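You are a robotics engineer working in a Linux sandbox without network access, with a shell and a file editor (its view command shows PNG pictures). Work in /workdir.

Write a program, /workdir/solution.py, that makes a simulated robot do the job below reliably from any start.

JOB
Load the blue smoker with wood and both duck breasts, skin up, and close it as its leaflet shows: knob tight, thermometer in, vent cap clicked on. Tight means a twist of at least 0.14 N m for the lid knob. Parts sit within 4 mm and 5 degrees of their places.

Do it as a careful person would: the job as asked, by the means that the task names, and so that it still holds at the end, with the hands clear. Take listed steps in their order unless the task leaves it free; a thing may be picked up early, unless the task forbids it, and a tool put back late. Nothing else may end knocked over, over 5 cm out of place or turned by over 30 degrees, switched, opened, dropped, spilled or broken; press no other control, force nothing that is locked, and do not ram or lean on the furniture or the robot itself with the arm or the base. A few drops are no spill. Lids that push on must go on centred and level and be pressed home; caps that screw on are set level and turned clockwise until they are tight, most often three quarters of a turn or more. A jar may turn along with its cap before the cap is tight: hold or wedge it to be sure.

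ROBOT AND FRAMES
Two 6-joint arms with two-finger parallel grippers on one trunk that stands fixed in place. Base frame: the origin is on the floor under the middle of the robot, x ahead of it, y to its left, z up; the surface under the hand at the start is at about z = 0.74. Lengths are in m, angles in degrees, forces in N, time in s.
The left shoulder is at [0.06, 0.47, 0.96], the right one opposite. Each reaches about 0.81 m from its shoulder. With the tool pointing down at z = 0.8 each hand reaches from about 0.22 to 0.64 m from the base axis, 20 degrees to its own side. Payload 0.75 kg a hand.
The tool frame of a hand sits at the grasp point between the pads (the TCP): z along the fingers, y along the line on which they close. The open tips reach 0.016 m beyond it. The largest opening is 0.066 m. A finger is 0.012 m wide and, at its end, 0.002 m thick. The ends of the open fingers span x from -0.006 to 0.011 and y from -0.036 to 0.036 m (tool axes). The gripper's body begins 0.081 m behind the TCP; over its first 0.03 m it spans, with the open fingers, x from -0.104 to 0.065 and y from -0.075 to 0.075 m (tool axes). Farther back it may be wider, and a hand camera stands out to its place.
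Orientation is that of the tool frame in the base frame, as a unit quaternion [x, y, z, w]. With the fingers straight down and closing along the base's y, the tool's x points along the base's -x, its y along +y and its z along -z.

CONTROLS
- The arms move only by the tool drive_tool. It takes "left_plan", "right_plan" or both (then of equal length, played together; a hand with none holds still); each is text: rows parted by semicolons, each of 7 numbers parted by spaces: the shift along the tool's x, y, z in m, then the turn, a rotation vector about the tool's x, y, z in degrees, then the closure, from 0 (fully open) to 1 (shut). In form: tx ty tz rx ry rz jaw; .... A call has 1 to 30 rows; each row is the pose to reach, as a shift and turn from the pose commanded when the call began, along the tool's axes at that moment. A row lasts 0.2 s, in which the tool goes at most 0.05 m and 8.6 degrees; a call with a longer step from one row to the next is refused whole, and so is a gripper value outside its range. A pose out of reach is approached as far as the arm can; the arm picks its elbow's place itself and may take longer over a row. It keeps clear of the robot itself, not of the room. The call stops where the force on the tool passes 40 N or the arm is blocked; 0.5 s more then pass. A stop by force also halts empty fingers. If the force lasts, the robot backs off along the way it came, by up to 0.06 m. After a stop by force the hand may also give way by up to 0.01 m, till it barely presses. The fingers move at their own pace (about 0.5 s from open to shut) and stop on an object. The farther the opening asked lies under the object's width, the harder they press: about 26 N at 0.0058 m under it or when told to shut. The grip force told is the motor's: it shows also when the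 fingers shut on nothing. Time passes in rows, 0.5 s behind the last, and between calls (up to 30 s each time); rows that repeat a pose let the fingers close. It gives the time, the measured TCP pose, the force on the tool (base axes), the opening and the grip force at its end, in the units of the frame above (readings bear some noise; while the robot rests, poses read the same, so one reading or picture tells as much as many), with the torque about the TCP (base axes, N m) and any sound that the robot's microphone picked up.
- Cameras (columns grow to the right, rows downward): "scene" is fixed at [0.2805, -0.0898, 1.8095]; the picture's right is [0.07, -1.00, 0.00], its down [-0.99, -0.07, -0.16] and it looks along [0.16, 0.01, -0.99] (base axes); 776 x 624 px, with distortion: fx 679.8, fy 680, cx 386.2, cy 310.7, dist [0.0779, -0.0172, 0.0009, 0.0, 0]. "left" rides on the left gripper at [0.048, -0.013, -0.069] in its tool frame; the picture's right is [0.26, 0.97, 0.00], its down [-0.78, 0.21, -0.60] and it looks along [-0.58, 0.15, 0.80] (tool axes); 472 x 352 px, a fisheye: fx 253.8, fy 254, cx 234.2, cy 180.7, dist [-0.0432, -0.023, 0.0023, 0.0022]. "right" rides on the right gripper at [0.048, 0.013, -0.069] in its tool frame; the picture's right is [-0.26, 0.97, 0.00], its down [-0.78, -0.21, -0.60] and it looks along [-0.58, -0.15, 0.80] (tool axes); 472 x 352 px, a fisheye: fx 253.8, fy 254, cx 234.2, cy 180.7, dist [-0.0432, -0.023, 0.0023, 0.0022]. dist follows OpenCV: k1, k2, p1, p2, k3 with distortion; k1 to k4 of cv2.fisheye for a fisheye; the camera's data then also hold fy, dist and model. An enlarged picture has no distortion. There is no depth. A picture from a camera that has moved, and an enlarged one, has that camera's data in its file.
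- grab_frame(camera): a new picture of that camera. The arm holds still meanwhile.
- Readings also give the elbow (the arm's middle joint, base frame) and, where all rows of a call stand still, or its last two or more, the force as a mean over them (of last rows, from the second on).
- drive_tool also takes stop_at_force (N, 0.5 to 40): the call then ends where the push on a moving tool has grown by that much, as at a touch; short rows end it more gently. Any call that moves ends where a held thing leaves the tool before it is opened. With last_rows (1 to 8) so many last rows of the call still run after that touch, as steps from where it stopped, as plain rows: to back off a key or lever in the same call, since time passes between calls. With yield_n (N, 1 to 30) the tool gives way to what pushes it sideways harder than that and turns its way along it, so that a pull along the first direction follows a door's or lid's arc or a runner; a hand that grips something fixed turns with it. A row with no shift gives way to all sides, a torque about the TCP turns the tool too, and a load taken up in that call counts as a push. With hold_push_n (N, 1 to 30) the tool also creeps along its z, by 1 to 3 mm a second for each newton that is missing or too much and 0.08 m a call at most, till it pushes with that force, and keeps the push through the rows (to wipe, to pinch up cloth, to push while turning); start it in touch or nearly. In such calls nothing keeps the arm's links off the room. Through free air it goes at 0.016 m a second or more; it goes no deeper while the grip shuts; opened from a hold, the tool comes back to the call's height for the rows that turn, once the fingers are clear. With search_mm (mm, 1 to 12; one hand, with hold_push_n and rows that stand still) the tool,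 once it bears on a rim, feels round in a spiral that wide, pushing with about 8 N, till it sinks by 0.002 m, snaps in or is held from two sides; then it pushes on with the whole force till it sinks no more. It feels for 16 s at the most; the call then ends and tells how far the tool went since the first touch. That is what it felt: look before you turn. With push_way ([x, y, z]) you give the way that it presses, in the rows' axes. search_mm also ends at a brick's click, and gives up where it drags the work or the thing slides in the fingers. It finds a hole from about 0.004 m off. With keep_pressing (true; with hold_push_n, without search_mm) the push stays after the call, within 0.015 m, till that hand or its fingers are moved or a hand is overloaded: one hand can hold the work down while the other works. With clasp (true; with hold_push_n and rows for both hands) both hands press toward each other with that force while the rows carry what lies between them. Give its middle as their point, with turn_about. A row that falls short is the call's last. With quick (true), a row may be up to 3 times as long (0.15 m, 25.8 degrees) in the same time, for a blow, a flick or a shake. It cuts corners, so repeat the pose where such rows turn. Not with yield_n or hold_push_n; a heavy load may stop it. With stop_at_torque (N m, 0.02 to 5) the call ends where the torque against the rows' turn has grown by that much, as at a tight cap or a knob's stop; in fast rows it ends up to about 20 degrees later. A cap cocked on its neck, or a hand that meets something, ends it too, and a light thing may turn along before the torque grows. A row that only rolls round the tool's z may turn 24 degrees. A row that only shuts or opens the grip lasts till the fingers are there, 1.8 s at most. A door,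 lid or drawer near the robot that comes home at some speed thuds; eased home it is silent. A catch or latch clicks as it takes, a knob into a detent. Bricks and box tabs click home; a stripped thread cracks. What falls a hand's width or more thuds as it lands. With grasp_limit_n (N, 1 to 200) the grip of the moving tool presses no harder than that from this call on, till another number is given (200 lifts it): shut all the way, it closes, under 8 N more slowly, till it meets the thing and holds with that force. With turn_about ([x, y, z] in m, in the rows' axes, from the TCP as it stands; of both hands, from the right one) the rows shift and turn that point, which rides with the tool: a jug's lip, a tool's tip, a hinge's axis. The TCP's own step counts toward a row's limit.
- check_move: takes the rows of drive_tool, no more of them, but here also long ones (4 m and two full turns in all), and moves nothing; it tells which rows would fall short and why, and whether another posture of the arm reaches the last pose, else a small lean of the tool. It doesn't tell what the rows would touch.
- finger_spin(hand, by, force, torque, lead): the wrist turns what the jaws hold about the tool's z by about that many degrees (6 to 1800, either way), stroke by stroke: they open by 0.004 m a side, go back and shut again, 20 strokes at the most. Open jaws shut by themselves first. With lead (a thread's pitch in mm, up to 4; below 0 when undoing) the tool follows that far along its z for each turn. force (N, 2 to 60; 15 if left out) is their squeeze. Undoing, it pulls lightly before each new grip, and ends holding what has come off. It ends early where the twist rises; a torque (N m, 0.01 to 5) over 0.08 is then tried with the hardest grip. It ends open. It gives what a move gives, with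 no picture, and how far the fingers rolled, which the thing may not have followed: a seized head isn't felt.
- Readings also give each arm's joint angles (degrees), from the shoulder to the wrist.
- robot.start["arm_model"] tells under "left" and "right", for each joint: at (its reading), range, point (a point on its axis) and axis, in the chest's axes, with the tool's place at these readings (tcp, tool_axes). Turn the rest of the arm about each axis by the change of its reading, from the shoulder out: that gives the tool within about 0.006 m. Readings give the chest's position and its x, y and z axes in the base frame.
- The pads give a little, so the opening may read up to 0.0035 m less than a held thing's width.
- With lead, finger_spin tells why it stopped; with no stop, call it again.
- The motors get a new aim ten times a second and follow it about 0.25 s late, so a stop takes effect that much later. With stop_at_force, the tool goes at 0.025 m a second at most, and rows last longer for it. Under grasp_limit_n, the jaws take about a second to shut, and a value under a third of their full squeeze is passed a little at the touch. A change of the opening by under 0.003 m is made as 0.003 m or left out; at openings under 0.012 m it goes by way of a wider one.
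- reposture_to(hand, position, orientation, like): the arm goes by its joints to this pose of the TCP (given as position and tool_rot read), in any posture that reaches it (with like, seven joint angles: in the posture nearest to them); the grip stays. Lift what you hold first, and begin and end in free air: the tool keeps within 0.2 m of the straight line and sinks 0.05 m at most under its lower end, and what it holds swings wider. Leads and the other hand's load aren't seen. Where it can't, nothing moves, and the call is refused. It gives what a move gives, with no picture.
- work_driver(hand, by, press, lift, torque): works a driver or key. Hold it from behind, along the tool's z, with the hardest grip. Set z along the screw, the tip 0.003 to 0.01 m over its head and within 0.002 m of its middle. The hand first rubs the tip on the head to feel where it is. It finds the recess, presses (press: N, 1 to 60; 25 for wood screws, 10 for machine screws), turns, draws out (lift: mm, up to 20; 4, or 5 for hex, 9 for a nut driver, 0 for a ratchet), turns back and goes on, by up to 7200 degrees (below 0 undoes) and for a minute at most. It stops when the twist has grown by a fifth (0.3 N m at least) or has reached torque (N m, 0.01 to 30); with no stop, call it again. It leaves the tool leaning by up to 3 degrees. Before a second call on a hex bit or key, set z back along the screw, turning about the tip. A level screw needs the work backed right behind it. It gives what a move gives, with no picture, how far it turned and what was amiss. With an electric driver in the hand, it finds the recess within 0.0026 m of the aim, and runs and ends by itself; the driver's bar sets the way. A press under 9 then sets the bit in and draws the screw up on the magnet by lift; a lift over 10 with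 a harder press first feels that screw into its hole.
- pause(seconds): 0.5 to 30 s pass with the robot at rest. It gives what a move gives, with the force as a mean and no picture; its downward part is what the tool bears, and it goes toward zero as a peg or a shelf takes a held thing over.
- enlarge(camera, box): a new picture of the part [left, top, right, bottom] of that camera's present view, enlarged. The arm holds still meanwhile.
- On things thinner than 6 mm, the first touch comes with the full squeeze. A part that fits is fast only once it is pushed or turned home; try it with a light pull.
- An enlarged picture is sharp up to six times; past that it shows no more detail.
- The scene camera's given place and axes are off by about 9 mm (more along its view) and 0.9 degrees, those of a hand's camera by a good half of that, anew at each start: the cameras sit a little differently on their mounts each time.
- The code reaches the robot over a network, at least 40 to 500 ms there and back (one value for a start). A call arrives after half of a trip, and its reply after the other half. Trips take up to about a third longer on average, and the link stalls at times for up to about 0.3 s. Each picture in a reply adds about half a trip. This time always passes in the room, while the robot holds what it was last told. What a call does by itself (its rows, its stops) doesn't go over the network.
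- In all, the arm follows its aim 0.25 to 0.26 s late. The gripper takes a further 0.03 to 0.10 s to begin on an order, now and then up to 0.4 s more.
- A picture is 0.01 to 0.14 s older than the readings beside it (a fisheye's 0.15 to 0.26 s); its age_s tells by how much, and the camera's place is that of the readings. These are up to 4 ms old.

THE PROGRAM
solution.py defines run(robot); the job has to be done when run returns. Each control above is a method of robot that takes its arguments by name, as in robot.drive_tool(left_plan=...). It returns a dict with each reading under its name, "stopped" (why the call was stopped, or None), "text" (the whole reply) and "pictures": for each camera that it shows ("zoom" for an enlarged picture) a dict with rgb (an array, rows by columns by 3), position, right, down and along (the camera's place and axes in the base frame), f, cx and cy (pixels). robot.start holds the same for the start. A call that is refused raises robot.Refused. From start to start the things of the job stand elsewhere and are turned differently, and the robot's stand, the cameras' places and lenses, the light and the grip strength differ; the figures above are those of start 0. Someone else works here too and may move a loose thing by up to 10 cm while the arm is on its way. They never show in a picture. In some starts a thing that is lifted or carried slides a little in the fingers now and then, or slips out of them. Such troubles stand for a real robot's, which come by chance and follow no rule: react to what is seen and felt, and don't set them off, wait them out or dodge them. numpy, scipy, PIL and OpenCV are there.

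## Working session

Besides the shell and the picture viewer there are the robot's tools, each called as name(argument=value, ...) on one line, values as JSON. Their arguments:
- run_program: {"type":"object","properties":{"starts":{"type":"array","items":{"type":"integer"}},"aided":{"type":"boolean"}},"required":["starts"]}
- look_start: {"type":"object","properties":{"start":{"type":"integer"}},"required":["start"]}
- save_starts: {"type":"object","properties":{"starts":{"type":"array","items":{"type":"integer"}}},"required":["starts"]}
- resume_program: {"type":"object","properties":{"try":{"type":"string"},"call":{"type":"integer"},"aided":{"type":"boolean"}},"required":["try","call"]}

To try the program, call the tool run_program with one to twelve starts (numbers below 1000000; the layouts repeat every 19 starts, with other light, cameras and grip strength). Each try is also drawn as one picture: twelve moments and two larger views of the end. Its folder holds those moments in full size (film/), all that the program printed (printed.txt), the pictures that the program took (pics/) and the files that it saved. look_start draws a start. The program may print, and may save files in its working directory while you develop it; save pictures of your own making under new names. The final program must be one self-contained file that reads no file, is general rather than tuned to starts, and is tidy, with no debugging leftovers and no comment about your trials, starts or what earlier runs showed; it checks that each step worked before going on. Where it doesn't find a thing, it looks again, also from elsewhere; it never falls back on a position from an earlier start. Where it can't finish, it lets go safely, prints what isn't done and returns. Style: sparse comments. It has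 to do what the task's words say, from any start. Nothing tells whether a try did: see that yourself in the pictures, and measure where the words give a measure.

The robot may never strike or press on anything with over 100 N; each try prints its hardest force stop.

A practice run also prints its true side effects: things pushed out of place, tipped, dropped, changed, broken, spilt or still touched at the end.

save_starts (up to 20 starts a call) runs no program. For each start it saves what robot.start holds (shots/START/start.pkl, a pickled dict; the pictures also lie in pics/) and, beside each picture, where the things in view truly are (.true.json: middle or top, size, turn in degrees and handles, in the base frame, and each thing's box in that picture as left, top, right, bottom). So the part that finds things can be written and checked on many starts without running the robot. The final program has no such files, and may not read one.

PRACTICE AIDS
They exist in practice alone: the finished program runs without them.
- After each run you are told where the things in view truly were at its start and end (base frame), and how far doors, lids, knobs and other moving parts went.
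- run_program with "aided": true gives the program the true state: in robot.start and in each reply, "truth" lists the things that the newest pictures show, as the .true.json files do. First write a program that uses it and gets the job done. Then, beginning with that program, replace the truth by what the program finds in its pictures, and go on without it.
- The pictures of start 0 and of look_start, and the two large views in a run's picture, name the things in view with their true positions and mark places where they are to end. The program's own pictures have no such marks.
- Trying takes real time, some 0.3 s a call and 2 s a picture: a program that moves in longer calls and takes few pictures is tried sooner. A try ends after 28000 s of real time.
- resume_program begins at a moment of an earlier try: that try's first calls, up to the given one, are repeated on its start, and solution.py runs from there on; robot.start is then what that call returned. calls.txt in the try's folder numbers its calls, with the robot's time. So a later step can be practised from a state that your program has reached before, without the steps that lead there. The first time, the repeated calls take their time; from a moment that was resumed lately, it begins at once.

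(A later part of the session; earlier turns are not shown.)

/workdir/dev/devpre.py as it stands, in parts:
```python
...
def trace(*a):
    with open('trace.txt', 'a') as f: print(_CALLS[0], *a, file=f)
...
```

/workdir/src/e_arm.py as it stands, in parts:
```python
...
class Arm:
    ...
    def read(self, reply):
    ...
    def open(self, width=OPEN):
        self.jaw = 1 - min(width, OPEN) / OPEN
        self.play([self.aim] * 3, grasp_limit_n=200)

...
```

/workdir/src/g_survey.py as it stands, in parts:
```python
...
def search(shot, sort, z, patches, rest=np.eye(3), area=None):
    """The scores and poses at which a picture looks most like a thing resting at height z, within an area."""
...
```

```bash
cd /workdir; grep -n -E "GRASP|INSPECT|REST|!!!|press |AUDIT cap|state|heard|stirred|lowered|stopped" runs/067_start276/trace.txt | sed -n '/GRASP cap/,$p' | awk -F: '$1<3165' | cut -c1-240 | head -190
```

```text
2080:673 GRASP cap left (0, 0, 8) [259.2 134.4 779.6]
2120:686   AUDIT cap vs world err [-6.2  1.   0.1] yaw 0.2 tilt est 0.0 true 0 
2140:692   AUDIT cap vs lid err [ 2.3 -3.1 -2.7] yaw -1.8 tilt est 1.5 true 1 true rel [ -1.8 -71.   66.5] yaw -178.0
2147:694   AUDIT cap vs lid err [ 1.6 -3.  -3.5] yaw -1.8 tilt est 0.2 true 2 true rel [ -2.7 -72.1  71.5] yaw -178.0
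2158:698   AUDIT cap vs lid err [ 1.5 -2.9 -3.6] yaw -1.9 tilt est 0.2 true 2 true rel [ -2.7 -72.1  61.5] yaw -178.0
2163:700   stirred to 4.0 miss [ 1.2  0.7 -3.1 -0.3 -0.2  0. ]
2166:701   lowered to 0.8 rest 0.8 [-1.5 -0.2 -0.  -0.7 -0.2  0.2]
2169:702   lowered to -2.5 rest -0.0 [-1.1 -0.3 -2.5 -0.8 -0.3  0.1]
2170:702 REST cap -0.01770288772877393
2179:706   AUDIT cap vs lid err [ 1.  -1.3 -3.8] yaw -9.1 tilt est 0.2 true 14 true rel [ -1.8 -69.   45.5] yaw -171.0
2192:710 INSPECT cap 0.58 [ -2.8 -69.7  41.5] 2.8 0.0
2193:710   AUDIT cap vs lid err [-0.5  0.9 -3.7] yaw -9.0 tilt est 0.2 true 14 true rel [ -1.8 -69.   45.5] yaw -171.0
2195:710 GRASP cap left (0, 0, 8) [223.4  23.8 836.8]
2231:723   AUDIT cap vs world err [-5.2 -0.3 -3.6] yaw -9.4 tilt est 0.2 true 14 
2248:729   AUDIT cap vs lid err [ 1.4 -2.3 -3.8] yaw -9.0 tilt est 0.7 true 14 true rel [ -3.8 -71.1  70.5] yaw -171.0
2261:734   AUDIT cap vs lid err [ 1.4 -1.9 -3.7] yaw -8.8 tilt est 0.2 true 14 true rel [ -1.8 -71.   60.5] yaw -171.0
2266:736   stirred to 4.0 miss [ 0.  -0.4 -0.1 -0.6 -0.2 -0.2]
2269:737   lowered to 0.8 rest 3.0 [-0.7  0.6 -2.2 -0.4 -0.1 -0.1]
2272:738   lowered to -2.5 rest 0.9 [-0.7  1.2 -3.4 -0.4 -0.1  0. ]
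2273:738 REST cap 0.8884539360269628
2283:742   AUDIT cap vs lid err [ 1.7 -2.2 -4.8] yaw -16.0 tilt est 0.2 true 31 true rel [ -4.8 -70.1  46.5] yaw -164.0
2296:746 INSPECT cap 0.61 [ -5.9 -69.6  41.5] 5.9 0.0
2297:746   AUDIT cap vs lid err [ 0.6  0.9 -4.7] yaw -15.9 tilt est 0.3 true 31 true rel [ -4.8 -70.1  46.5] yaw -164.0
2299:746 GRASP cap left (0, 0, 8) [222.6  26.8 836.8]
2335:758   AUDIT cap vs world err [-4.  -0.7 -4.7] yaw -16.3 tilt est 0.2 true 31 
2354:764   AUDIT cap vs lid err [ 3.5 -5.1 -8.9] yaw -14.9 tilt est 0.9 true 28 true rel [ -4.7 -74.1  75.5] yaw -165.0
2367:769   AUDIT cap vs lid err [ 3.4 -5.2 -8.6] yaw -15.0 tilt est 0.5 true 28 true rel [ -5.7 -74.1  62.5] yaw -165.0
2372:771   stirred to 4.0 miss [-0.4 -0.7  2.2 -0.7 -0.3 -0.2]
2375:772   lowered to 0.8 rest 1.8 [-1.3 -0.1 -1.  -0.5 -0.   0.1]
2378:773   lowered to -2.5 rest -1.1 [-1.9 -0.3 -1.4 -0.7 -0.1  0. ]
2379:773 REST cap -1.0824986501938838
2389:777   AUDIT cap vs lid err [ 1.3 -1.5 -3.8] yaw -12.0 tilt est 0.2 true 37 true rel [ -5.8 -71.1  45.5] yaw -168.0
2402:781 INSPECT cap 0.48 [ -6.4 -70.8  41.5] 6.5 0.0
2403:781   AUDIT cap vs lid err [ 0.4  0.6 -3.7] yaw -11.9 tilt est 0.3 true 37 true rel [ -5.8 -71.1  45.5] yaw -168.0
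2405:781 GRASP cap left (0, 0, 8) [222.1  27.3 836.9]
2443:794   AUDIT cap vs world err [-4.6  1.4 -3.6] yaw -12.5 tilt est 0.3 true 37 
2462:800   AUDIT cap vs lid err [ 3.5 -5.5 -8.2] yaw -11.0 tilt est 0.5 true 32 true rel [ -4.7 -73.1  75.5] yaw -169.0
2475:805   AUDIT cap vs lid err [ 3.4 -5.4 -8.6] yaw -11.1 tilt est 0.1 true 33 true rel [ -4.7 -74.1  65.5] yaw -169.0
2480:807   stirred to 4.0 miss [ 0.2  0.3 -0.4 -0.2 -0.1  0.1]
2483:808   lowered to 0.8 rest 3.5 [-1.   1.5 -2.8  0.2  0.1 -0.1]
2486:809   lowered to -2.5 rest 1.7 [-1.   0.1 -4.2 -0.2 -0.  -0.2]
2487:809 REST cap 1.6665147067665202
2497:813   AUDIT cap vs lid err [ 2.5 -1.8 -4.8] yaw -13.8 tilt est 0.3 true 35 true rel [ -5.7 -72.1  46.5] yaw -166.0
2510:817 INSPECT cap 0.55 [ -5.9 -71.9  41.5] 6.1 0.0
2511:817   AUDIT cap vs lid err [ 0.3  0.  -4.7] yaw -13.8 tilt est 0.3 true 35 true rel [ -5.7 -72.1  46.5] yaw -166.0
2513:817 GRASP cap left (0, 0, 8) [221.5  26.8 836.9]
2551:830   AUDIT cap vs world err [-4.8 -0.3 -4.6] yaw -13.4 tilt est 0.3 true 35 
2568:836   AUDIT cap vs lid err [ 2.4 -2.9 -5.3] yaw -14.4 tilt est 0.1 true 32 true rel [ -1.7 -73.   71.5] yaw -166.0
2577:839   AUDIT cap vs lid err [ 2.8 -3.2 -4.5] yaw -14.0 tilt est 0.3 true 32 true rel [ -3.7 -73.1  59.5] yaw -166.0
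2582:841   stirred to 4.0 miss [-0.9  0.4 -1.2  0.1 -0.1 -0. ]
2585:842   lowered to 0.8 rest 3.3 [-1.1  0.9 -2.6  0.   0.1 -0.1]
2588:843   lowered to -2.5 rest -0.2 [-0.7  0.8 -2.3 -0.2 -0.   0.3]
2589:843 REST cap -0.1577302214620886
2599:847   AUDIT cap vs lid err [ 0.4 -1.5 -4.8] yaw -12.4 tilt est 0.3 true 24 true rel [ -3.8 -69.1  46.5] yaw -168.0
2612:851 INSPECT cap 0.65 [ -5.1 -69.9  41.5] 5.1 0.0
2613:851   AUDIT cap vs lid err [-0.8  1.2 -4.7] yaw -12.4 tilt est 0.3 true 24 true rel [ -3.8 -69.1  46.5] yaw -168.0
2615:851 GRASP cap left (0, 0, 8) [222.   26.3 836.9]
2647:861   AUDIT cap vs world err [-4.8 -1.6 -4.6] yaw -12.0 tilt est 0.3 true 24 
2664:867   AUDIT cap vs lid err [ 2.4 -3.  -5.2] yaw -11.0 tilt est 0.5 true 24 true rel [ -1.7 -72.   73.5] yaw -169.0
2677:872   AUDIT cap vs lid err [ 2.7 -3.3 -5.3] yaw -10.3 tilt est 0.5 true 23 true rel [ -3.7 -74.1  62.5] yaw -170.0
2684:874   AUDIT cap vs lid err [ 1.9 -3.4 -4.8] yaw -11.0 tilt est 0.1 true 23 true rel [ -2.7 -72.1  62.5] yaw -169.0
2689:876   stirred to 4.0 miss [-0.5 -0.4  0.3 -0.4 -0.1 -0.2]
2692:877   lowered to 0.8 rest 2.8 [-1.2  0.  -2.  -0.3  0.1 -0.2]
2695:878   lowered to -2.5 rest 0.5 [-1.6  1.5 -3.  -0.1  0.2  0.1]
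2696:878 REST cap 0.4533086977894527
2705:882   AUDIT cap vs lid err [ 1.9 -1.7 -4.9] yaw -14.0 tilt est 0.2 true 27 true rel [ -3.8 -71.1  46.5] yaw -166.0
2718:886 INSPECT cap 0.69 [ -5.  -71.1  41.5] 5.1 0.0
2719:886   AUDIT cap vs lid err [ 0.1  1.  -4.8] yaw -14.1 tilt est 0.2 true 27 true rel [ -3.8 -71.1  46.5] yaw -166.0
2721:886 GRASP cap left (0, 0, 8) [221.4  25.9 836.9]
2753:896   AUDIT cap vs world err [-4.7 -0.4 -4.6] yaw -13.7 tilt est 0.2 true 27 
2770:902   AUDIT cap vs lid err [ 2.2 -3.6 -5.5] yaw -14.7 tilt est 0.8 true 27 true rel [ -1.7 -72.   74.5] yaw -165.0
2783:907   AUDIT cap vs lid err [ 2.7 -3.4 -5.1] yaw -14.9 tilt est 0.5 true 27 true rel [ -2.7 -73.1  61.5] yaw -165.0
2788:909   stirred to 4.0 miss [-1.2 -0.6  0.8 -0.3  0.1 -0.1]
2791:910   lowered to 0.8 rest 2.2 [-1.2 -0.4 -1.5 -0.3  0.1  0.1]
2794:911   lowered to -2.5 rest -0.6 [-1.3 -0.1 -1.9 -0.4  0.1  0.1]
2795:911 REST cap -0.5622133570186634
2805:915   AUDIT cap vs lid err [ 2.1 -2.9 -4.8] yaw -17.1 tilt est 0.3 true 28 true rel [ -4.8 -70.1  46.5] yaw -163.0
2818:919 INSPECT cap 0.57 [ -5.6 -69.5  41.5] 5.6 0.0
2819:919   AUDIT cap vs lid err [ 0.7  0.5 -4.7] yaw -17.0 tilt est 0.3 true 28 true rel [ -4.8 -70.1  46.5] yaw -163.0
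2821:919 GRASP cap left (0, 0, 8) [222.6  26.5 837. ]
2859:932   AUDIT cap vs world err [-4.1 -0.6 -4.5] yaw -16.6 tilt est 0.3 true 28 
2879:938   AUDIT cap vs lid err [ 2.8 -7.9 -8.3] yaw -16.3 tilt est 0.6 true 31 true rel [ -6.7 -73.1  74.5] yaw -164.0
2886:940   AUDIT cap vs lid err [ 3.  -7.7 -8.6] yaw -16.6 tilt est 0.3 true 31 true rel [ -7.7 -73.1  64.5] yaw -163.0
2891:942   stirred to 4.0 miss [ 0.9 -0.2  0.8 -0.1 -0.1  0.2]
2894:943   lowered to 0.8 rest 3.1 [ 0.6  0.2 -2.3  0.  -0.  -0.1]
2897:944   lowered to -2.5 rest 3.2 [ 0.4  0.7 -5.7  0.2  0.  -0.1]
2898:944 REST cap 3.156737105227421
2908:948   AUDIT cap vs lid err [ 16.5 -37.7   2.2] yaw -35.9 tilt est 0.3 true 180 true rel [-36.5 -87.6  39.5] yaw 36.0
2921:952 INSPECT cap 0 [  0.7 -70.5  41.5] 0.8 0.0
2922:952   AUDIT cap vs lid err [ 16.5 -37.7   2.2] yaw -35.9 tilt est 0.3 true 180 true rel [-36.5 -87.6  39.5] yaw 36.0
2924:952 !!! the cap is nowhere to be seen 
2980:960   AUDIT cap vs world err [-6.6  1.5  0.6] yaw 55.2 tilt est 0.0 true 180 
2992:962 GRASP cap left (0, 0, 8) [204.4  56.5 835.1]
3030:975   AUDIT cap vs world err [-4.7  2.   0.6] yaw 53.1 tilt est 0.0 true 180 
3048:981   AUDIT cap vs lid err [ 0.2 -2.7 -0.9] yaw 44.9 tilt est 0.3 true 179 true rel [ -1.8 -70.   68.5] yaw -45.0
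3061:986   AUDIT cap vs lid err [ 0.2 -2.8 -1.1] yaw 45.1 tilt est 0.3 true 179 true rel [ -1.8 -70.   57.5] yaw -45.0
3066:988   stirred to 4.0 miss [ 0.3  0.1 -3.6 -0.3 -0.1  0.1]
3069:989   lowered to 0.8 rest 7.5 [ 0.2  0.2 -6.8 -0.4 -0.1  0.1]
3072:990   lowered to -2.5 rest 4.3 [-0.1  1.2 -6.8 -0.1 -0.   0.1]
3073:990 REST cap 4.267853828227317
3083:994   AUDIT cap vs lid err [ 1.5 -6.2 -9.7] yaw 44.7 tilt est 0.3 true 180 true rel [ -2.8 -70.1  51.5] yaw -45.0
3095:998 INSPECT cap 0.99 [ -3.3 -71.4  41.6] 3.5 0.0
3096:998   AUDIT cap vs lid err [-1.3  0.1 -9.7] yaw 45.1 tilt est 0.3 true 180 true rel [ -2.8 -70.1  51.5] yaw -45.0
3098:998 GRASP cap left (15, 0, 17) [220.3  24.  837.1]
3134:1012 press left 10 {} at [224.8  14.2 867.6] F [ 0.5 -3.7 14.7] 
3135:1013 press left 16 {} at [225.2  11.6 867.4] F [ 1.6 -4.6 17.4] 
3136:1014 press left 23 {} at [226.1   8.3 866.8] F [ 2.9 -5.4 27.3] 
3137:1015 press left 30 {} at [226.6   6.8 866.8] F [ 0.  -0.2  1.5] stopped in row 5 (left hand): the force on the tool passed its limit at 40 N (the readings are from after the stop); the commanded pose is now the measured one
3138:1016 press left 30 {} at [230.   -2.9 856.4] F [-0.8  4.7 35.2] 
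3140:1018 press left 30 {} at [233.4 -11.7 856.3] F [-1.4  6.6 30.7] 
3142:1020 play left 6 dev [ 0.  -1.1  0.3 -0.   0.8  0.1] F [-1.8  3.4  1.2] w 0.0 {} stopped in row 3 (left hand): the force on the tool passed its limit at 53 N (the readings are from after the stop); the commanded pose is now the measure
3157:1025 INSPECT cap 0 [  1.  -67.9  41.7] 2.4 0.0
3158:1025   AUDIT cap vs lid err [ 204.2 -187.4 -170.5] yaw 73.5 tilt est 0.3 true 169 true rel [-182.2 -275.2  212.5] yaw -73.0
3160:1025 !!! the cap is nowhere to be seen 
```

```bash
cd /workdir; cat > dev/capstat.py <<'EOF'
import glob, re, sys, numpy as np
rows=[]
for d in sorted(glob.glob('/workdir/runs/0[4-9]*_start*')):
    try: L=open(d+'/trace.txt').read().split('\n')
    except: continue
    idx=[i for i,l in enumerate(L) if 'REST cap' in l]
    if not idx: continue
    out=[]
    for i in idx[:3]:
        a=[l for l in L[max(0,i-25):i] if 'AUDIT cap vs lid' in l]
        b=[l for l in L[i:i+14] if 'AUDIT cap vs lid' in l]
        g=[l for l in L[:i] if 'GRASP cap' in l][-1].split()
        if not a: continue
        f=lambda l:(np.array(re.search(r'err \[(.*?)\]',l).group(1).split(),float), float(re.search(r'true (\d+)',l).group(1)), np.array(re.search(r'rel \[(.*?)\]',l).group(1).split(),float))
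        e,t,r=f(a[-1]); s='%s %s e(%.1f %.1f %.1f) t%d off %.1f rest %.1f'%(g[3][0],''.join(g[4:7]),*e,t,np.hypot(r[0],r[1]+70),float(L[i].split()[-1]))
        if b:
            e2,t2,r2=f(b[0]); s+=' -> t%d z%.1f off %.1f'%(t2,r2[2],np.hypot(r2[0],r2[1]+70))
        out.append(s)
    ins=[l.split()[-2] for l in L if 'INSPECT cap' in l]
    print(d[-12:], ' | '.join(out), 'ins', ins[:4])
EOF
python3 dev/capstat.py | tail -135 | cut -c1-200; sed -n 96,152p src/c_models.py
```

```text
040_start115 r (15,0,8) e(0.8 0.1 -0.5) t1 off 1.0 rest -0.6 -> t0 z41.5 off 0.0 ins ['0.2', '0.1']
040_start116 r (0,0,8) e(0.3 -0.3 -0.0) t1 off 0.0 rest 1.6 -> t0 z41.5 off 0.0 ins ['0.6', '0.5']
040_start117 r (0,0,8) e(0.7 -1.0 -0.4) t1 off 1.6 rest -0.8 -> t0 z41.5 off 1.0 ins ['0.3', '0.3']
040_start118 r (0,0,8) e(0.5 -0.3 -2.2) t1 off 1.0 rest 1.0 -> t0 z41.5 off 0.0 ins ['0.6', '0.3']
040_start119 r (0,0,8) e(0.2 0.4 -2.2) t1 off 1.0 rest -1.3 -> t0 z41.5 off 1.0 ins ['0.8', '0.5']
040_start120 l (0,0,8) e(0.9 -1.3 -1.9) t0 off 1.3 rest -2.1 -> t0 z41.5 off 0.2 ins ['0.0', '0.3']
040_start121 r (0,0,8) e(0.4 -0.2 -1.6) t2 off 1.0 rest -1.5 -> t0 z41.5 off 1.0 ins ['0.5', '0.3']
040_start122 r (0,0,8) e(0.0 0.9 -2.0) t1 off 0.2 rest -1.8 -> t0 z41.5 off 0.2 ins ['0.3', '0.2']
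044_start127 l (0,0,8) e(0.5 -0.6 -0.3) t1 off 1.0 rest -0.4 -> t0 z41.5 off 1.2 ins ['0.4', '0.5', '0.6']
044_start128 l (0,0,8) e(0.7 0.6 -1.3) t0 off 1.6 rest -1.2 -> t0 z41.5 off 0.2 ins ['0.6', '0.6', '0.7']
044_start129 r (0,0,8) e(0.6 -0.5 -1.5) t1 off 1.4 rest -2.0 -> t0 z41.5 off 0.0 ins ['0.2', '0.3']
044_start130 l (0,0,8) e(0.5 -0.7 -1.5) t1 off 0.2 rest -1.2 -> t0 z41.5 off 0.2 ins ['0.4', '0.6']
044_start131 r (30,0,8) e(0.8 0.4 -0.3) t1 off 1.0 rest -1.2 -> t0 z41.5 off 0.2 ins ['0.2', '0.4']
044_start132 r (30,0,8) e(0.9 -0.2 -0.3) t0 off 1.0 rest -0.8 -> t0 z41.5 off 0.0 ins ['0.3', '0.4']
044_start133 r (30,0,8) e(0.2 1.3 -0.1) t1 off 1.0 rest -1.2 -> t0 z41.5 off 1.6 ins ['0.2', '0.2']
044_start134 l (60,0,8) e(2.7 -0.7 1.2) t1 off 2.2 rest 0.2 -> t0 z41.5 off 0.2 ins ['0.5', '0.4']
044_start135 r (0,0,8) e(1.1 0.3 -2.0) t2 off 1.0 rest -1.8 -> t0 z41.5 off 0.2 ins ['0.2', '0.7']
044_start136 r (0,0,8) e(0.0 -0.9 -1.0) t1 off 1.0 rest 0.4 -> t0 z41.5 off 0.0 ins ['0.4', '0.4']
044_start137 r (0,0,8) e(0.6 -0.0 -1.6) t1 off 1.0 rest -2.0 -> t0 z41.5 off 0.0 ins ['0.2', '0.3']
044_start138 r (0,0,8) e(-0.0 0.4 -1.8) t1 off 1.0 rest -1.7 -> t0 z41.5 off 0.0 ins ['0.4', '0.6']
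046_start131 r (30,0,8) e(0.6 -0.7 -2.4) t2 off 1.6 rest -0.4 -> t16 z45.5 off 2.4 ins ['2.4', '0.2']
047_start139 l (0,0,8) e(0.6 -0.3 -1.2) t1 off 1.3 rest -1.0 -> t0 z41.5 off 0.2 ins ['0.5', '0.6']
047_start140 r (0,0,8) e(-0.9 -1.1 -1.8) t2 off 1.0 rest -2.0 -> t0 z41.5 off 0.0 ins ['0.4', '0.3']
047_start141 r (0,0,8) e(-0.6 0.9 -1.6) t1 off 0.0 rest -2.4 -> t0 z41.5 off 1.0 ins ['0.1', '0.3']
047_start142 l (0,0,8) e(0.6 -0.2 -0.5) t1 off 1.4 rest 0.3 -> t0 z41.5 off 1.0 ins ['0.3', '0.4']
047_start143 l (0,0,8) e(0.6 -1.6 -0.6) t0 off 0.8 rest -1.3 -> t0 z41.5 off 0.2 ins ['0.4', '0.5']
047_start144 r (0,0,8) e(0.5 0.2 -0.4) t1 off 1.0 rest -1.5 -> t0 z41.5 off 0.0 ins ['0.4', '0.4', '0.5', '0.5']
047_start145 l (0,0,8) e(1.0 0.2 -0.7) t1 off 1.0 rest -1.1 -> t0 z41.5 off 1.0 ins ['0.6', '0.3']
047_start146 l (0,0,8) e(0.1 0.3 -0.7) t1 off 1.0 rest -1.3 -> t0 z41.5 off 0.0 ins ['0.3', '0.4']
047_start147 l (0,0,8) e(0.4 -0.0 -0.7) t0 off 0.2 rest -0.8 -> t0 z41.5 off 0.2 ins ['0.5', '0.6']
047_start148 r (0,0,8) e(0.9 -0.9 -1.5) t1 off 1.6 rest -1.2 -> t0 z41.5 off 1.0 ins ['0.4', '0.5']
047_start149 l (0,0,8) e(1.3 -1.9 -2.4) t2 off 2.1 rest -0.6 -> t0 z41.5 off 0.8 ins ['0.5', '0.6']
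047_start150 r (0,0,8) e(0.5 -0.3 -0.5) t1 off 1.0 rest -1.7 -> t0 z41.5 off 1.0 ins ['0.4', '0.5']
054_start151 r (30,0,8) e(0.1 -0.3 -0.7) t0 off 1.0 rest -1.0 -> t0 z41.5 off 1.0 ins ['0.4', '0.3']
054_start152 r (30,0,8) e(0.5 -0.6 0.3) t1 off 1.4 rest -0.1 -> t0 z41.5 off 1.0 ins ['0.4', '0.3']
054_start153 r (0,0,8) e(0.5 0.6 -0.6) t1 off 1.6 rest -0.7 -> t0 z41.5 off 0.0 ins ['0.5', '0.3']
054_start154 r (0,0,8) e(1.1 -0.5 -1.8) t1 off 1.6 rest -1.9 -> t0 z41.5 off 0.2 ins ['0.4', '0.2']
054_start155 r (15,0,8) e(0.4 -0.8 -0.2) t1 off 1.0 rest -0.2 -> t0 z41.5 off 0.8 ins ['0.7', '0.4']
054_start156 r (0,0,8) e(0.1 -1.2 -1.7) t1 off 0.2 rest -1.7 -> t0 z41.5 off 1.0 ins ['0.6', '0.6']
054_start157 r (0,0,8) e(0.9 -0.2 -3.7) t1 off 1.4 rest -3.2 -> t0 z41.5 off 0.2 ins ['0.6', '0.7']
054_start158 l (0,0,8) e(-0.2 -0.8 -1.3) t0 off 0.8 rest -1.6 -> t0 z41.5 off 0.8 ins ['0.3', '0.3', '0.1']
054_start159 r (0,0,8) e(0.8 -0.8 -1.4) t1 off 1.0 rest -1.6 -> t0 z41.5 off 0.2 ins ['0.3', '0.5']
054_start160 r (0,0,8) e(-0.2 0.6 -0.5) t2 off 0.0 rest -0.6 -> t0 z41.5 off 0.0 ins ['0.4', '0.5']
054_start161 l (0,0,8) e(0.2 -0.4 -0.8) t1 off 0.2 rest 0.4 -> t0 z41.5 off 0.2 ins ['0.6', '0.3']
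055_start163 r (0,0,8) e(0.5 0.7 -2.1) t1 off 1.0 rest 1.4 -> t0 z41.5 off 0.0 ins ['0.3', '0.1']
058_start164 l (0,0,8) e(0.7 0.0 -0.8) t0 off 1.6 rest -1.9 -> t0 z41.5 off 1.0 ins ['0.4', '0.3']
058_start165 l (0,0,8) e(0.0 -0.3 -0.7) t0 off 1.0 rest 8.6 -> t4 z57.5 off 1.0 | l (0,0,8) e(0.1 -0.1 -1.0) t4 off 0.0 rest -0.0 -> t0 z41.5 off 0.0 ins ['0.5', '0.6']
058_start166 l (0,0,8) e(0.5 0.6 -1.3) t1 off 1.6 rest -1.2 -> t0 z41.5 off 0.2 ins ['0.4', '0.3']
058_start167 r (0,0,8) e(0.5 -0.2 -0.8) t1 off 1.0 rest -1.6 -> t0 z41.5 off 0.0 ins ['1.0', '0.8']
058_start168 l (0,0,8) e(0.3 -1.5 -1.0) t1 off 2.8 rest -1.4 -> t0 z41.5 off 0.2 ins ['0.3', '0.4']
058_start169 r (30,0,8) e(-0.2 -0.5 0.3) t1 off 0.0 rest -1.6 -> t0 z41.5 off 0.0 ins ['0.4', '0.6']
058_start170 r (30,0,8) e(-0.0 -0.4 -0.1) t1 off 1.0 rest -2.4 -> t0 z41.5 off 0.0 ins ['0.4', '0.7']
058_start171 r (30,0,8) e(0.2 0.7 -0.9) t1 off 0.0 rest -1.1 -> t0 z41.5 off 0.0 ins ['0.4', '0.4']
058_start172 l (15,0,8) e(2.3 -0.6 0.5) t1 off 2.0 rest 1.1 -> t14 z45.5 off 1.6 ins ['1.9', '0.3']
058_start173 l (0,0,8) e(-0.2 -0.4 -0.7) t1 off 1.0 rest 0.6 -> t0 z41.5 off 0.0 ins ['0.3', '0.2']
058_start174 r (0,0,8) e(2.0 -1.0 -1.7) t1 off 2.2 rest 0.9 -> t0 z41.5 off 0.0 ins ['0.3', '0.5']
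058_start175 r (0,0,8) e(0.4 -0.7 -1.4) t1 off 1.0 rest -1.3 -> t0 z41.5 off 0.2 ins ['0.8', '0.5']
059_start171 r (30,0,8) e(0.4 0.1 -0.0) t1 off 1.0 rest -1.4 -> t0 z41.5 off 0.0 ins ['0.4', '0.4']
059_start176 l (0,0,8) e(0.3 0.2 -0.5) t1 off 1.0 rest -0.9 -> t0 z41.5 off 1.2 ins ['0.7', '0.4']
059_start177 l (0,0,8) e(1.1 -1.4 -1.6) t1 off 2.1 rest -1.1 -> t0 z41.5 off 1.6 ins ['0.6', '0.5']
059_start178 r (0,0,8) e(-0.0 -0.5 -1.2) t1 off 0.0 rest -1.9 -> t0 z41.5 off 1.0 ins ['0.3', '0.3']
059_start179 r (15,0,8) e(0.0 0.3 -1.1) t0 off 0.2 rest -1.2 -> t0 z41.5 off 1.0 ins ['0.5', '0.2']
059_start180 l (0,0,8) e(0.1 -0.2 -0.6) t0 off 1.2 rest -0.9 -> t0 z41.5 off 1.2 ins ['0.9', '0.8']
059_start182 r (0,0,8) e(-0.0 -0.8 -0.8) t1 off 1.0 rest 0.2 -> t0 z41.5 off 0.0 ins ['0.3', '0.4']
059_start183 l (0,0,8) e(1.1 0.3 -0.9) t0 off 1.0 rest -1.3 -> t0 z41.5 off 1.0 ins ['0.4', '0.5']
059_start184 l (0,0,8) e(0.5 0.2 -1.7) t1 off 1.0 rest -1.7 -> t0 z41.5 off 0.0 ins ['0.1', '0.2']
059_start185 l (0,0,8) e(1.0 -0.1 -1.6) t0 off 1.0 rest -1.6 -> t0 z41.5 off 1.0 ins ['1.3', '0.8']
059_start186 r (0,0,8) e(0.5 0.2 -0.8) t1 off 1.0 rest -1.0 -> t0 z41.5 off 0.0 ins ['0.4', '0.2']
060_start181 l (0,0,8) e(0.8 -0.2 -1.0) t1 off 1.3 rest -0.6 -> t0 z41.5 off 0.7 ins ['0.3', '0.4']
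061_start189 r (30,0,8) e(0.7 -0.5 -0.1) t1 off 1.4 rest -0.7 -> t0 z41.5 off 1.0 ins ['0.8', '0.6']
061_start192 r (0,0,8) e(1.3 -1.5 -0.7) t1 off 2.2 rest -0.2 -> t0 z41.5 off 0.0 ins ['0.3', '0.2']
061_start194 r (0,0,8) e(-0.2 -0.7 -2.1) t1 off 1.0 rest -0.8 -> t0 z41.5 off 0.0 ins ['0.3', '0.3']
062_start199 l (0,0,8) e(-0.3 -1.0 -0.6) t1 off 1.0 rest -1.3 -> t0 z41.5 off 1.0 ins ['0.0', '0.3']
062_start200 l (60,0,8) e(0.3 -1.6 -0.6) t1 off 1.8 rest -1.5 -> t0 z41.5 off 0.2 ins ['0.4', '0.3']
062_start201 l (-90,0,4.5) e(-0.1 0.2 -0.2) t0 off 0.0 rest -0.2 -> t0 z41.5 off 0.0 ins ['0.2', '0.2']
062_start203 l (0,0,8) e(0.2 0.7 -1.6) t1 off 0.4 rest -0.1 -> t0 z41.5 off 0.4 ins ['0.8', '0.8']
062_start204 l (60,0,8) e(0.6 0.6 -0.5) t0 off 2.2 rest -1.7 -> t0 z41.5 off 0.0 ins ['0.3', '0.6']
062_start206 l (75,0,8) e(-0.1 -1.0 -0.4) t0 off 0.0 rest -1.1 -> t0 z41.5 off 0.0 ins ['0.2', '0.6']
062_start207 r (60,0,8) e(1.2 -0.0 -1.3) t1 off 1.0 rest -0.2 -> t0 z41.5 off 0.2 ins ['0.3', '0.3']
062_start209 r (0,0,8) e(-0.0 -0.6 -0.9) t1 off 0.2 rest 0.0 -> t0 z41.5 off 0.2 ins ['0.4', '0.3']
062_start210 r (15,0,8) e(0.5 -0.9 0.2) t0 off 1.4 rest -0.8 -> t0 z41.5 off 1.0 ins ['0.5', '0.4']
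063_start211 r (0,0,8) e(0.9 -1.1 -1.1) t1 off 1.4 rest -1.6 -> t0 z41.5 off 1.2 ins ['0.4', '0.4']
063_start212 r (0,0,8) e(1.1 -1.9 -0.2) t2 off 2.2 rest -0.7 -> t0 z41.5 off 0.0 ins ['0.3', '0.2']
063_start213 r (0,0,8) e(0.7 -0.9 -1.8) t2 off 1.4 rest -2.2 -> t0 z41.5 off 1.0 ins ['0.3', '0.2']
063_start214 r (0,0,8) e(0.4 -0.1 -1.7) t1 off 1.0 rest -2.3 -> t0 z41.5 off 1.0 ins ['0.4', '0.5']
063_start215 l (0,0,8) e(1.2 -0.9 -2.2) t2 off 1.3 rest -1.5 -> t0 z41.5 off 0.2 ins ['0.4', '0.6']
063_start216 r (0,0,8) e(0.8 -1.1 -2.0) t2 off 1.4 rest 0.7 -> t0 z41.5 off 0.0 ins ['0.2', '0.3']
063_start217 r (30,0,8) e(-0.1 -1.0 -0.7) t0 off 0.2 rest -1.4 -> t0 z41.5 off 0.2 ins ['0.9', '0.6']
063_start218 l (0,0,8) e(0.7 -0.8 -2.0) t1 off 1.0 rest -3.0 -> t0 z41.5 off 1.0 ins ['0.6', '1.0']
063_start219 l (0,0,8) e(-0.1 -0.4 0.1) t1 off 0.2 rest -0.2 -> t0 z41.5 off 0.2 ins ['0.5', '0.5']
063_start220 r (60,0,8) e(0.2 1.0 -1.0) t1 off 0.8 rest -1.3 -> t0 z41.5 off 0.2 ins ['0.3', '0.3']
063_start221 l (0,0,8) e(0.7 -0.6 -1.3) t0 off 1.4 rest -1.1 -> t0 z41.5 off 1.0 ins ['0.1', '0.4']
063_start222 l (0,0,8) e(1.5 -0.2 -1.3) t0 off 2.1 rest -0.9 -> t0 z41.5 off 0.2 ins ['0.3', '0.2']
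064_start224 r (45,0,8) e(0.9 -0.1 -0.9) t0 off 1.0 rest -0.4 -> t0 z41.5 off 0.0 ins ['0.8', '0.6']
064_start227 r (15,0,8) e(0.7 -1.1 -0.9) t1 off 1.4 rest -0.6 -> t0 z41.5 off 0.0 ins ['0.4', '0.2']
064_start228 r (15,0,8) e(-0.2 -0.1 0.1) t1 off 1.2 rest 0.5 -> t0 z41.5 off 1.2 ins ['0.2', '0.2']
064_start234 l (0,0,8) e(1.1 -0.4 -1.6) t0 off 1.0 rest -1.6 -> t0 z41.5 off 1.2 ins ['0.7', '0.7']
066_start247 r (30,0,8) e(0.3 0.4 -0.3) t0 off 1.0 rest -0.7 -> t0 z41.5 off 1.0 ins ['0.5', '0.6']
066_start248 r (15,0,8) e(0.3 0.8 0.6) t1 off 2.2 rest -0.1 -> t0 z41.5 off 0.0 ins ['0.7', '0.5']
066_start249 r (0,0,8) e(0.7 -0.4 -0.4) t1 off 0.0 rest -0.6 -> t0 z41.5 off 1.0 ins ['0.1', '0.3']
066_start250 r (0,0,8) e(-0.1 -1.8 -1.3) t1 off 1.8 rest -0.9 -> t0 z41.5 off 1.0 ins ['0.4', '0.2']
066_start251 r (0,0,8) e(0.3 0.1 -0.6) t2 off 1.0 rest -1.4 -> t0 z41.5 off 0.0 ins ['0.4', '0.3']
066_start252 l (0,0,8) e(0.8 0.0 -1.6) t1 off 1.6 rest -1.0 -> t0 z41.5 off 1.2 ins ['0.3', '0.2']
066_start253 l (0,0,8) e(0.7 -1.3 -0.8) t1 off 1.0 rest -0.9 -> t0 z41.5 off 0.0 ins ['0.4', '0.4']
066_start254 r (0,0,8) e(0.4 0.5 -0.8) t1 off 0.8 rest -1.4 -> t0 z41.5 off 0.2 ins ['0.5', '0.4']
066_start255 r (0,0,8) e(-0.4 -0.3 -1.7) t2 off 1.0 rest -2.2 -> t0 z41.5 off 1.0 ins ['0.1', '0.2']
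066_start256 l (0,0,8) e(0.3 0.1 -0.5) t1 off 0.2 rest -0.5 -> t0 z41.5 off 0.2 ins ['0.2', '0.2']
066_start257 l (0,0,8) e(1.5 -0.4 -1.2) t1 off 2.0 rest -1.7 -> t0 z41.5 off 0.2 ins ['0.3', '0.3']
067_start258 r (0,0,8) e(0.6 0.4 -1.2) t1 off 1.0 rest -1.7 -> t0 z41.5 off 0.0 ins ['0.6', '0.4']
067_start259 l (0,0,8) e(1.4 -0.6 -1.3) t0 off 1.6 rest -1.9 -> t0 z41.5 off 1.0 ins ['0.1', '0.4']
067_start260 l (0,0,8) e(0.4 0.2 -0.9) t0 off 1.0 rest -0.7 -> t0 z41.5 off 0.0 ins ['0.5', '0.4']
067_start261 l (0,0,8) e(1.0 0.4 -1.7) t1 off 1.6 rest -0.5 -> t0 z41.5 off 0.2 ins ['0.5', '1.0']
067_start262 r (0,0,8) e(0.7 -0.8 -1.4) t1 off 1.0 rest -1.3 -> t0 z41.5 off 0.2 ins ['0.4', '0.4']
067_start263 l (0,0,8) e(-0.1 -1.4 -0.7) t0 off 0.8 rest -1.3 -> t0 z41.5 off 0.2 ins ['0.4', '0.4']
067_start264 r (60,0,8) e(0.6 -0.4 -1.1) t1 off 1.0 rest -1.2 -> t0 z41.5 off 1.0 ins ['0.6', '0.2']
067_start265 r (30,0,8) e(1.5 -0.5 -0.2) t1 off 2.2 rest -0.6 -> t0 z41.5 off 0.0 ins ['0.8', '0.4']
067_start266 r (30,0,8) e(1.0 0.2 -1.0) t1 off 1.6 rest -1.1 -> t0 z41.5 off 1.2 ins ['0.1', '0.3']
067_start267 r (0,0,8) e(1.9 0.3 -1.2) t1 off 2.4 rest -1.2 -> t0 z41.5 off 0.2 ins ['0.2', '0.3']
067_start268 r (0,0,8) e(0.3 -1.6 -1.6) t1 off 1.4 rest -0.5 -> t0 z41.5 off 1.0 ins ['0.2', '0.4']
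067_start276 l (0,0,8) e(1.5 -2.9 -3.6) t2 off 3.4 rest -0.0 -> t14 z45.5 off 2.1 | l (0,0,8) e(1.4 -1.9 -3.7) t14 off 2.1 rest 0.9 -> t31 z46.5 off 4.8 | l (0,0,8) e(3.4 -5.2 -8.6) t28 off 7.0 rest -
RIBS = Body([box((s * 24.5, s * 26.5), (-80, 80), (3, 7)) for s in (-1, 1)])
COLLAR, GROMMET, NEEDLE = -70.1, 83.3, 206
BLOCK = np.array([[s * x * k, s * y * k, z] for x, y in ((15.95, 12.45), (-14.4, 14)) for s in (-1, 1)
                  for k, z in ((0.98, 0.1), (1, 16.8))])
LID_PARTS = [slab(63, 98, 0, 7), slab(67, 102, 7, 39.5), drum(3, 40, 52), drum(8, 40, 52, COLLAR),
             drum(8, 40, 48, GROMMET)]


def lid_kind(*foot):
    return Kind((136, 206, 52), BLUE, LID_PARTS,
                [Outline(stack([*foot, (68, 103, 37.5), (66, 101, 40)], 5.5), BLUE, 140),
                 Outline(lathe([(8, 40), (8, 47), (7, 48)], GROMMET), BLACK, 24),
                 Outline(lathe([(8, 40), (8, 52)], COLLAR), STEEL, 20, 0.6),
                 Outline(lathe([(3, 40), (3, 52)]), STEEL, 12, 0.6)],
                [ring([0, COLLAR, 52], 5.3, DARKER, 0.6, 16)])


CLOSED = lid_kind((66.9, 101.9, -52.4), (68, 103, -48.4))  # on the pan, the two have one outline
KINDS = {
    "pan": Kind((136, 206, 62), BLUE, PAN_WALLS + [slab(66, 101, 0, 3)],
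                [Outline(stack([(66.9, 101.9, 2.6), (68, 103, 6.6), (68, 103, 61.2)], 5), BLUE, 160)],
                frame(65.3, 100.3, 62, DARKER, 1) + frame(67.8, 102.8, 61.5, ANY, 0.6)),
    "lid": lid_kind((68, 103, 7.2)),
    "guard": Kind((112, 188, 37), SHINY,
                  [slab(55, 93, 0, 26.5), slab(6, 50, 26, 37), box((-56, 56), (91, 94), (26, 30.5)),
                   box((-56, 56), (-94, -91), (26, 30.5))],
                  [Outline(stack([(56, 94, 26.8), (56, 94, 30)]), SATIN, 120),
                   Outline(stack([(6, 50, 26.5), (6, 50, 35), (4, 48, 37)]), SHINY, 40, 0.7)],
                  [line([-4, s * 49.5, 36], [4, s * 49.5, 36], -s * EY, ANY, 1.5, 6) for s in (-1, 1)]),
    "grid": Kind((127, 197, 30), STEEL, [slab(62, 97, 0, 1), slab(20, 1.5, 2, 30)],
                 grid_wires() + [Outline(stack([(19.8, 1.3, 3), (19.8, 1.3, 29.3)]), WOOD, 30, 0.7, 1)], least=0.45),
    "block": Kind((32, 28, 17), WOOD, [Solid(BLOCK)], [Outline(BLOCK, WOOD, 72, creases=1)], least=0.6),
    "duck": Kind((112, 50, 26), SKIN, [Solid(breast([(55, 24, 0), (55, 24, 14), (35, 13, 25)])[::3])],
                 [Outline(breast([(52.6, 22.2, 0), (55.6, 25.2, 6), (55.6, 25.2, 11), (53.2, 22.8, 18.6),
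                                  (39.6, 16.2, 24.5)]), SKIN, 80)], least=0.45),
    "knob": Kind((36, 36, 28), BLACK, [drum(17.5, 17, 27.5), drum(10.6, 0, 17)],
                 [Outline(lathe([(14, 15.3), (17.7, 17.3), (17.7, 25), (16.8, 27), (15, 27.8)]), BLACK, 60),
                  Outline(lathe([(10.6, 0), (10.6, 14)]), BLACK, 24, 0.7)]),
    "cap": Kind((24, 24, 17), RED, [drum(12, 0, 17)],
                [Outline(lathe([(11.9, 0), (11.9, 15.3), (11.4, 16.4), (10.3, 16.9)]), RED, 50)],
                [ring([0, 0, -0.2], 8.3, DARKER, count=24)]),
    "thermometer": Kind((36, 36, 53), STEEL, [drum(18, 40, 52.4), drum(2, 0, 40)],
                        [Outline(lathe([(18, 40), (18, 52.4)]), STEEL, 30, 0.4),
                         Outline(lathe([(2, 0), (2, 34)]), STEEL, 24, 0.6)],
                        [ring([0, 0, 52.4], 17.8, LIGHTER, count=48), ring([0, 0, 52.8], 1.7, DARKER, count=10)]),
    "stand": Kind((80, 44, 40), WOOD, [slab(40, 22, 0, 40)],
                  [Outline(stack([(40, 22, 0), (40, 22, 40)]), WOOD, 110, creases=1)]),
    "board": Kind((280, 66, 8), WHITE, [slab(140, 33, 0, 8)],
                  [Outline(stack([(140, 33, 0.5), (140, 33, 7.5)], 2), WHITE, 140)]),
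}
SKIRTED = Outline(stack([(55, 88, 0), (56, 94, 26.8), (56, 94, 30)]), SATIN, 150, creases=1)  # a leaning guard's

# The leaflet's steps: the sort of part, what bears it, and its place along and above that.
SLOTS = [("block", "pan", 56, 3.3), ("block", "pan", 0, 3.3), ("block", "pan", -56, 3.3), ("guard", "pan", 0, 3.3),
         ("grid", "pan", 0, 46.5), ("duck", "pan", 46.6, 49.5), ("duck", "pan", -46.6, 49.5), ("lid", "pan", 0, 55),
         ("knob", "lid", 0, 44), ("cap", "lid", COLLAR, 41.5), ("thermometer", "lid", GROMMET, 14)]
```

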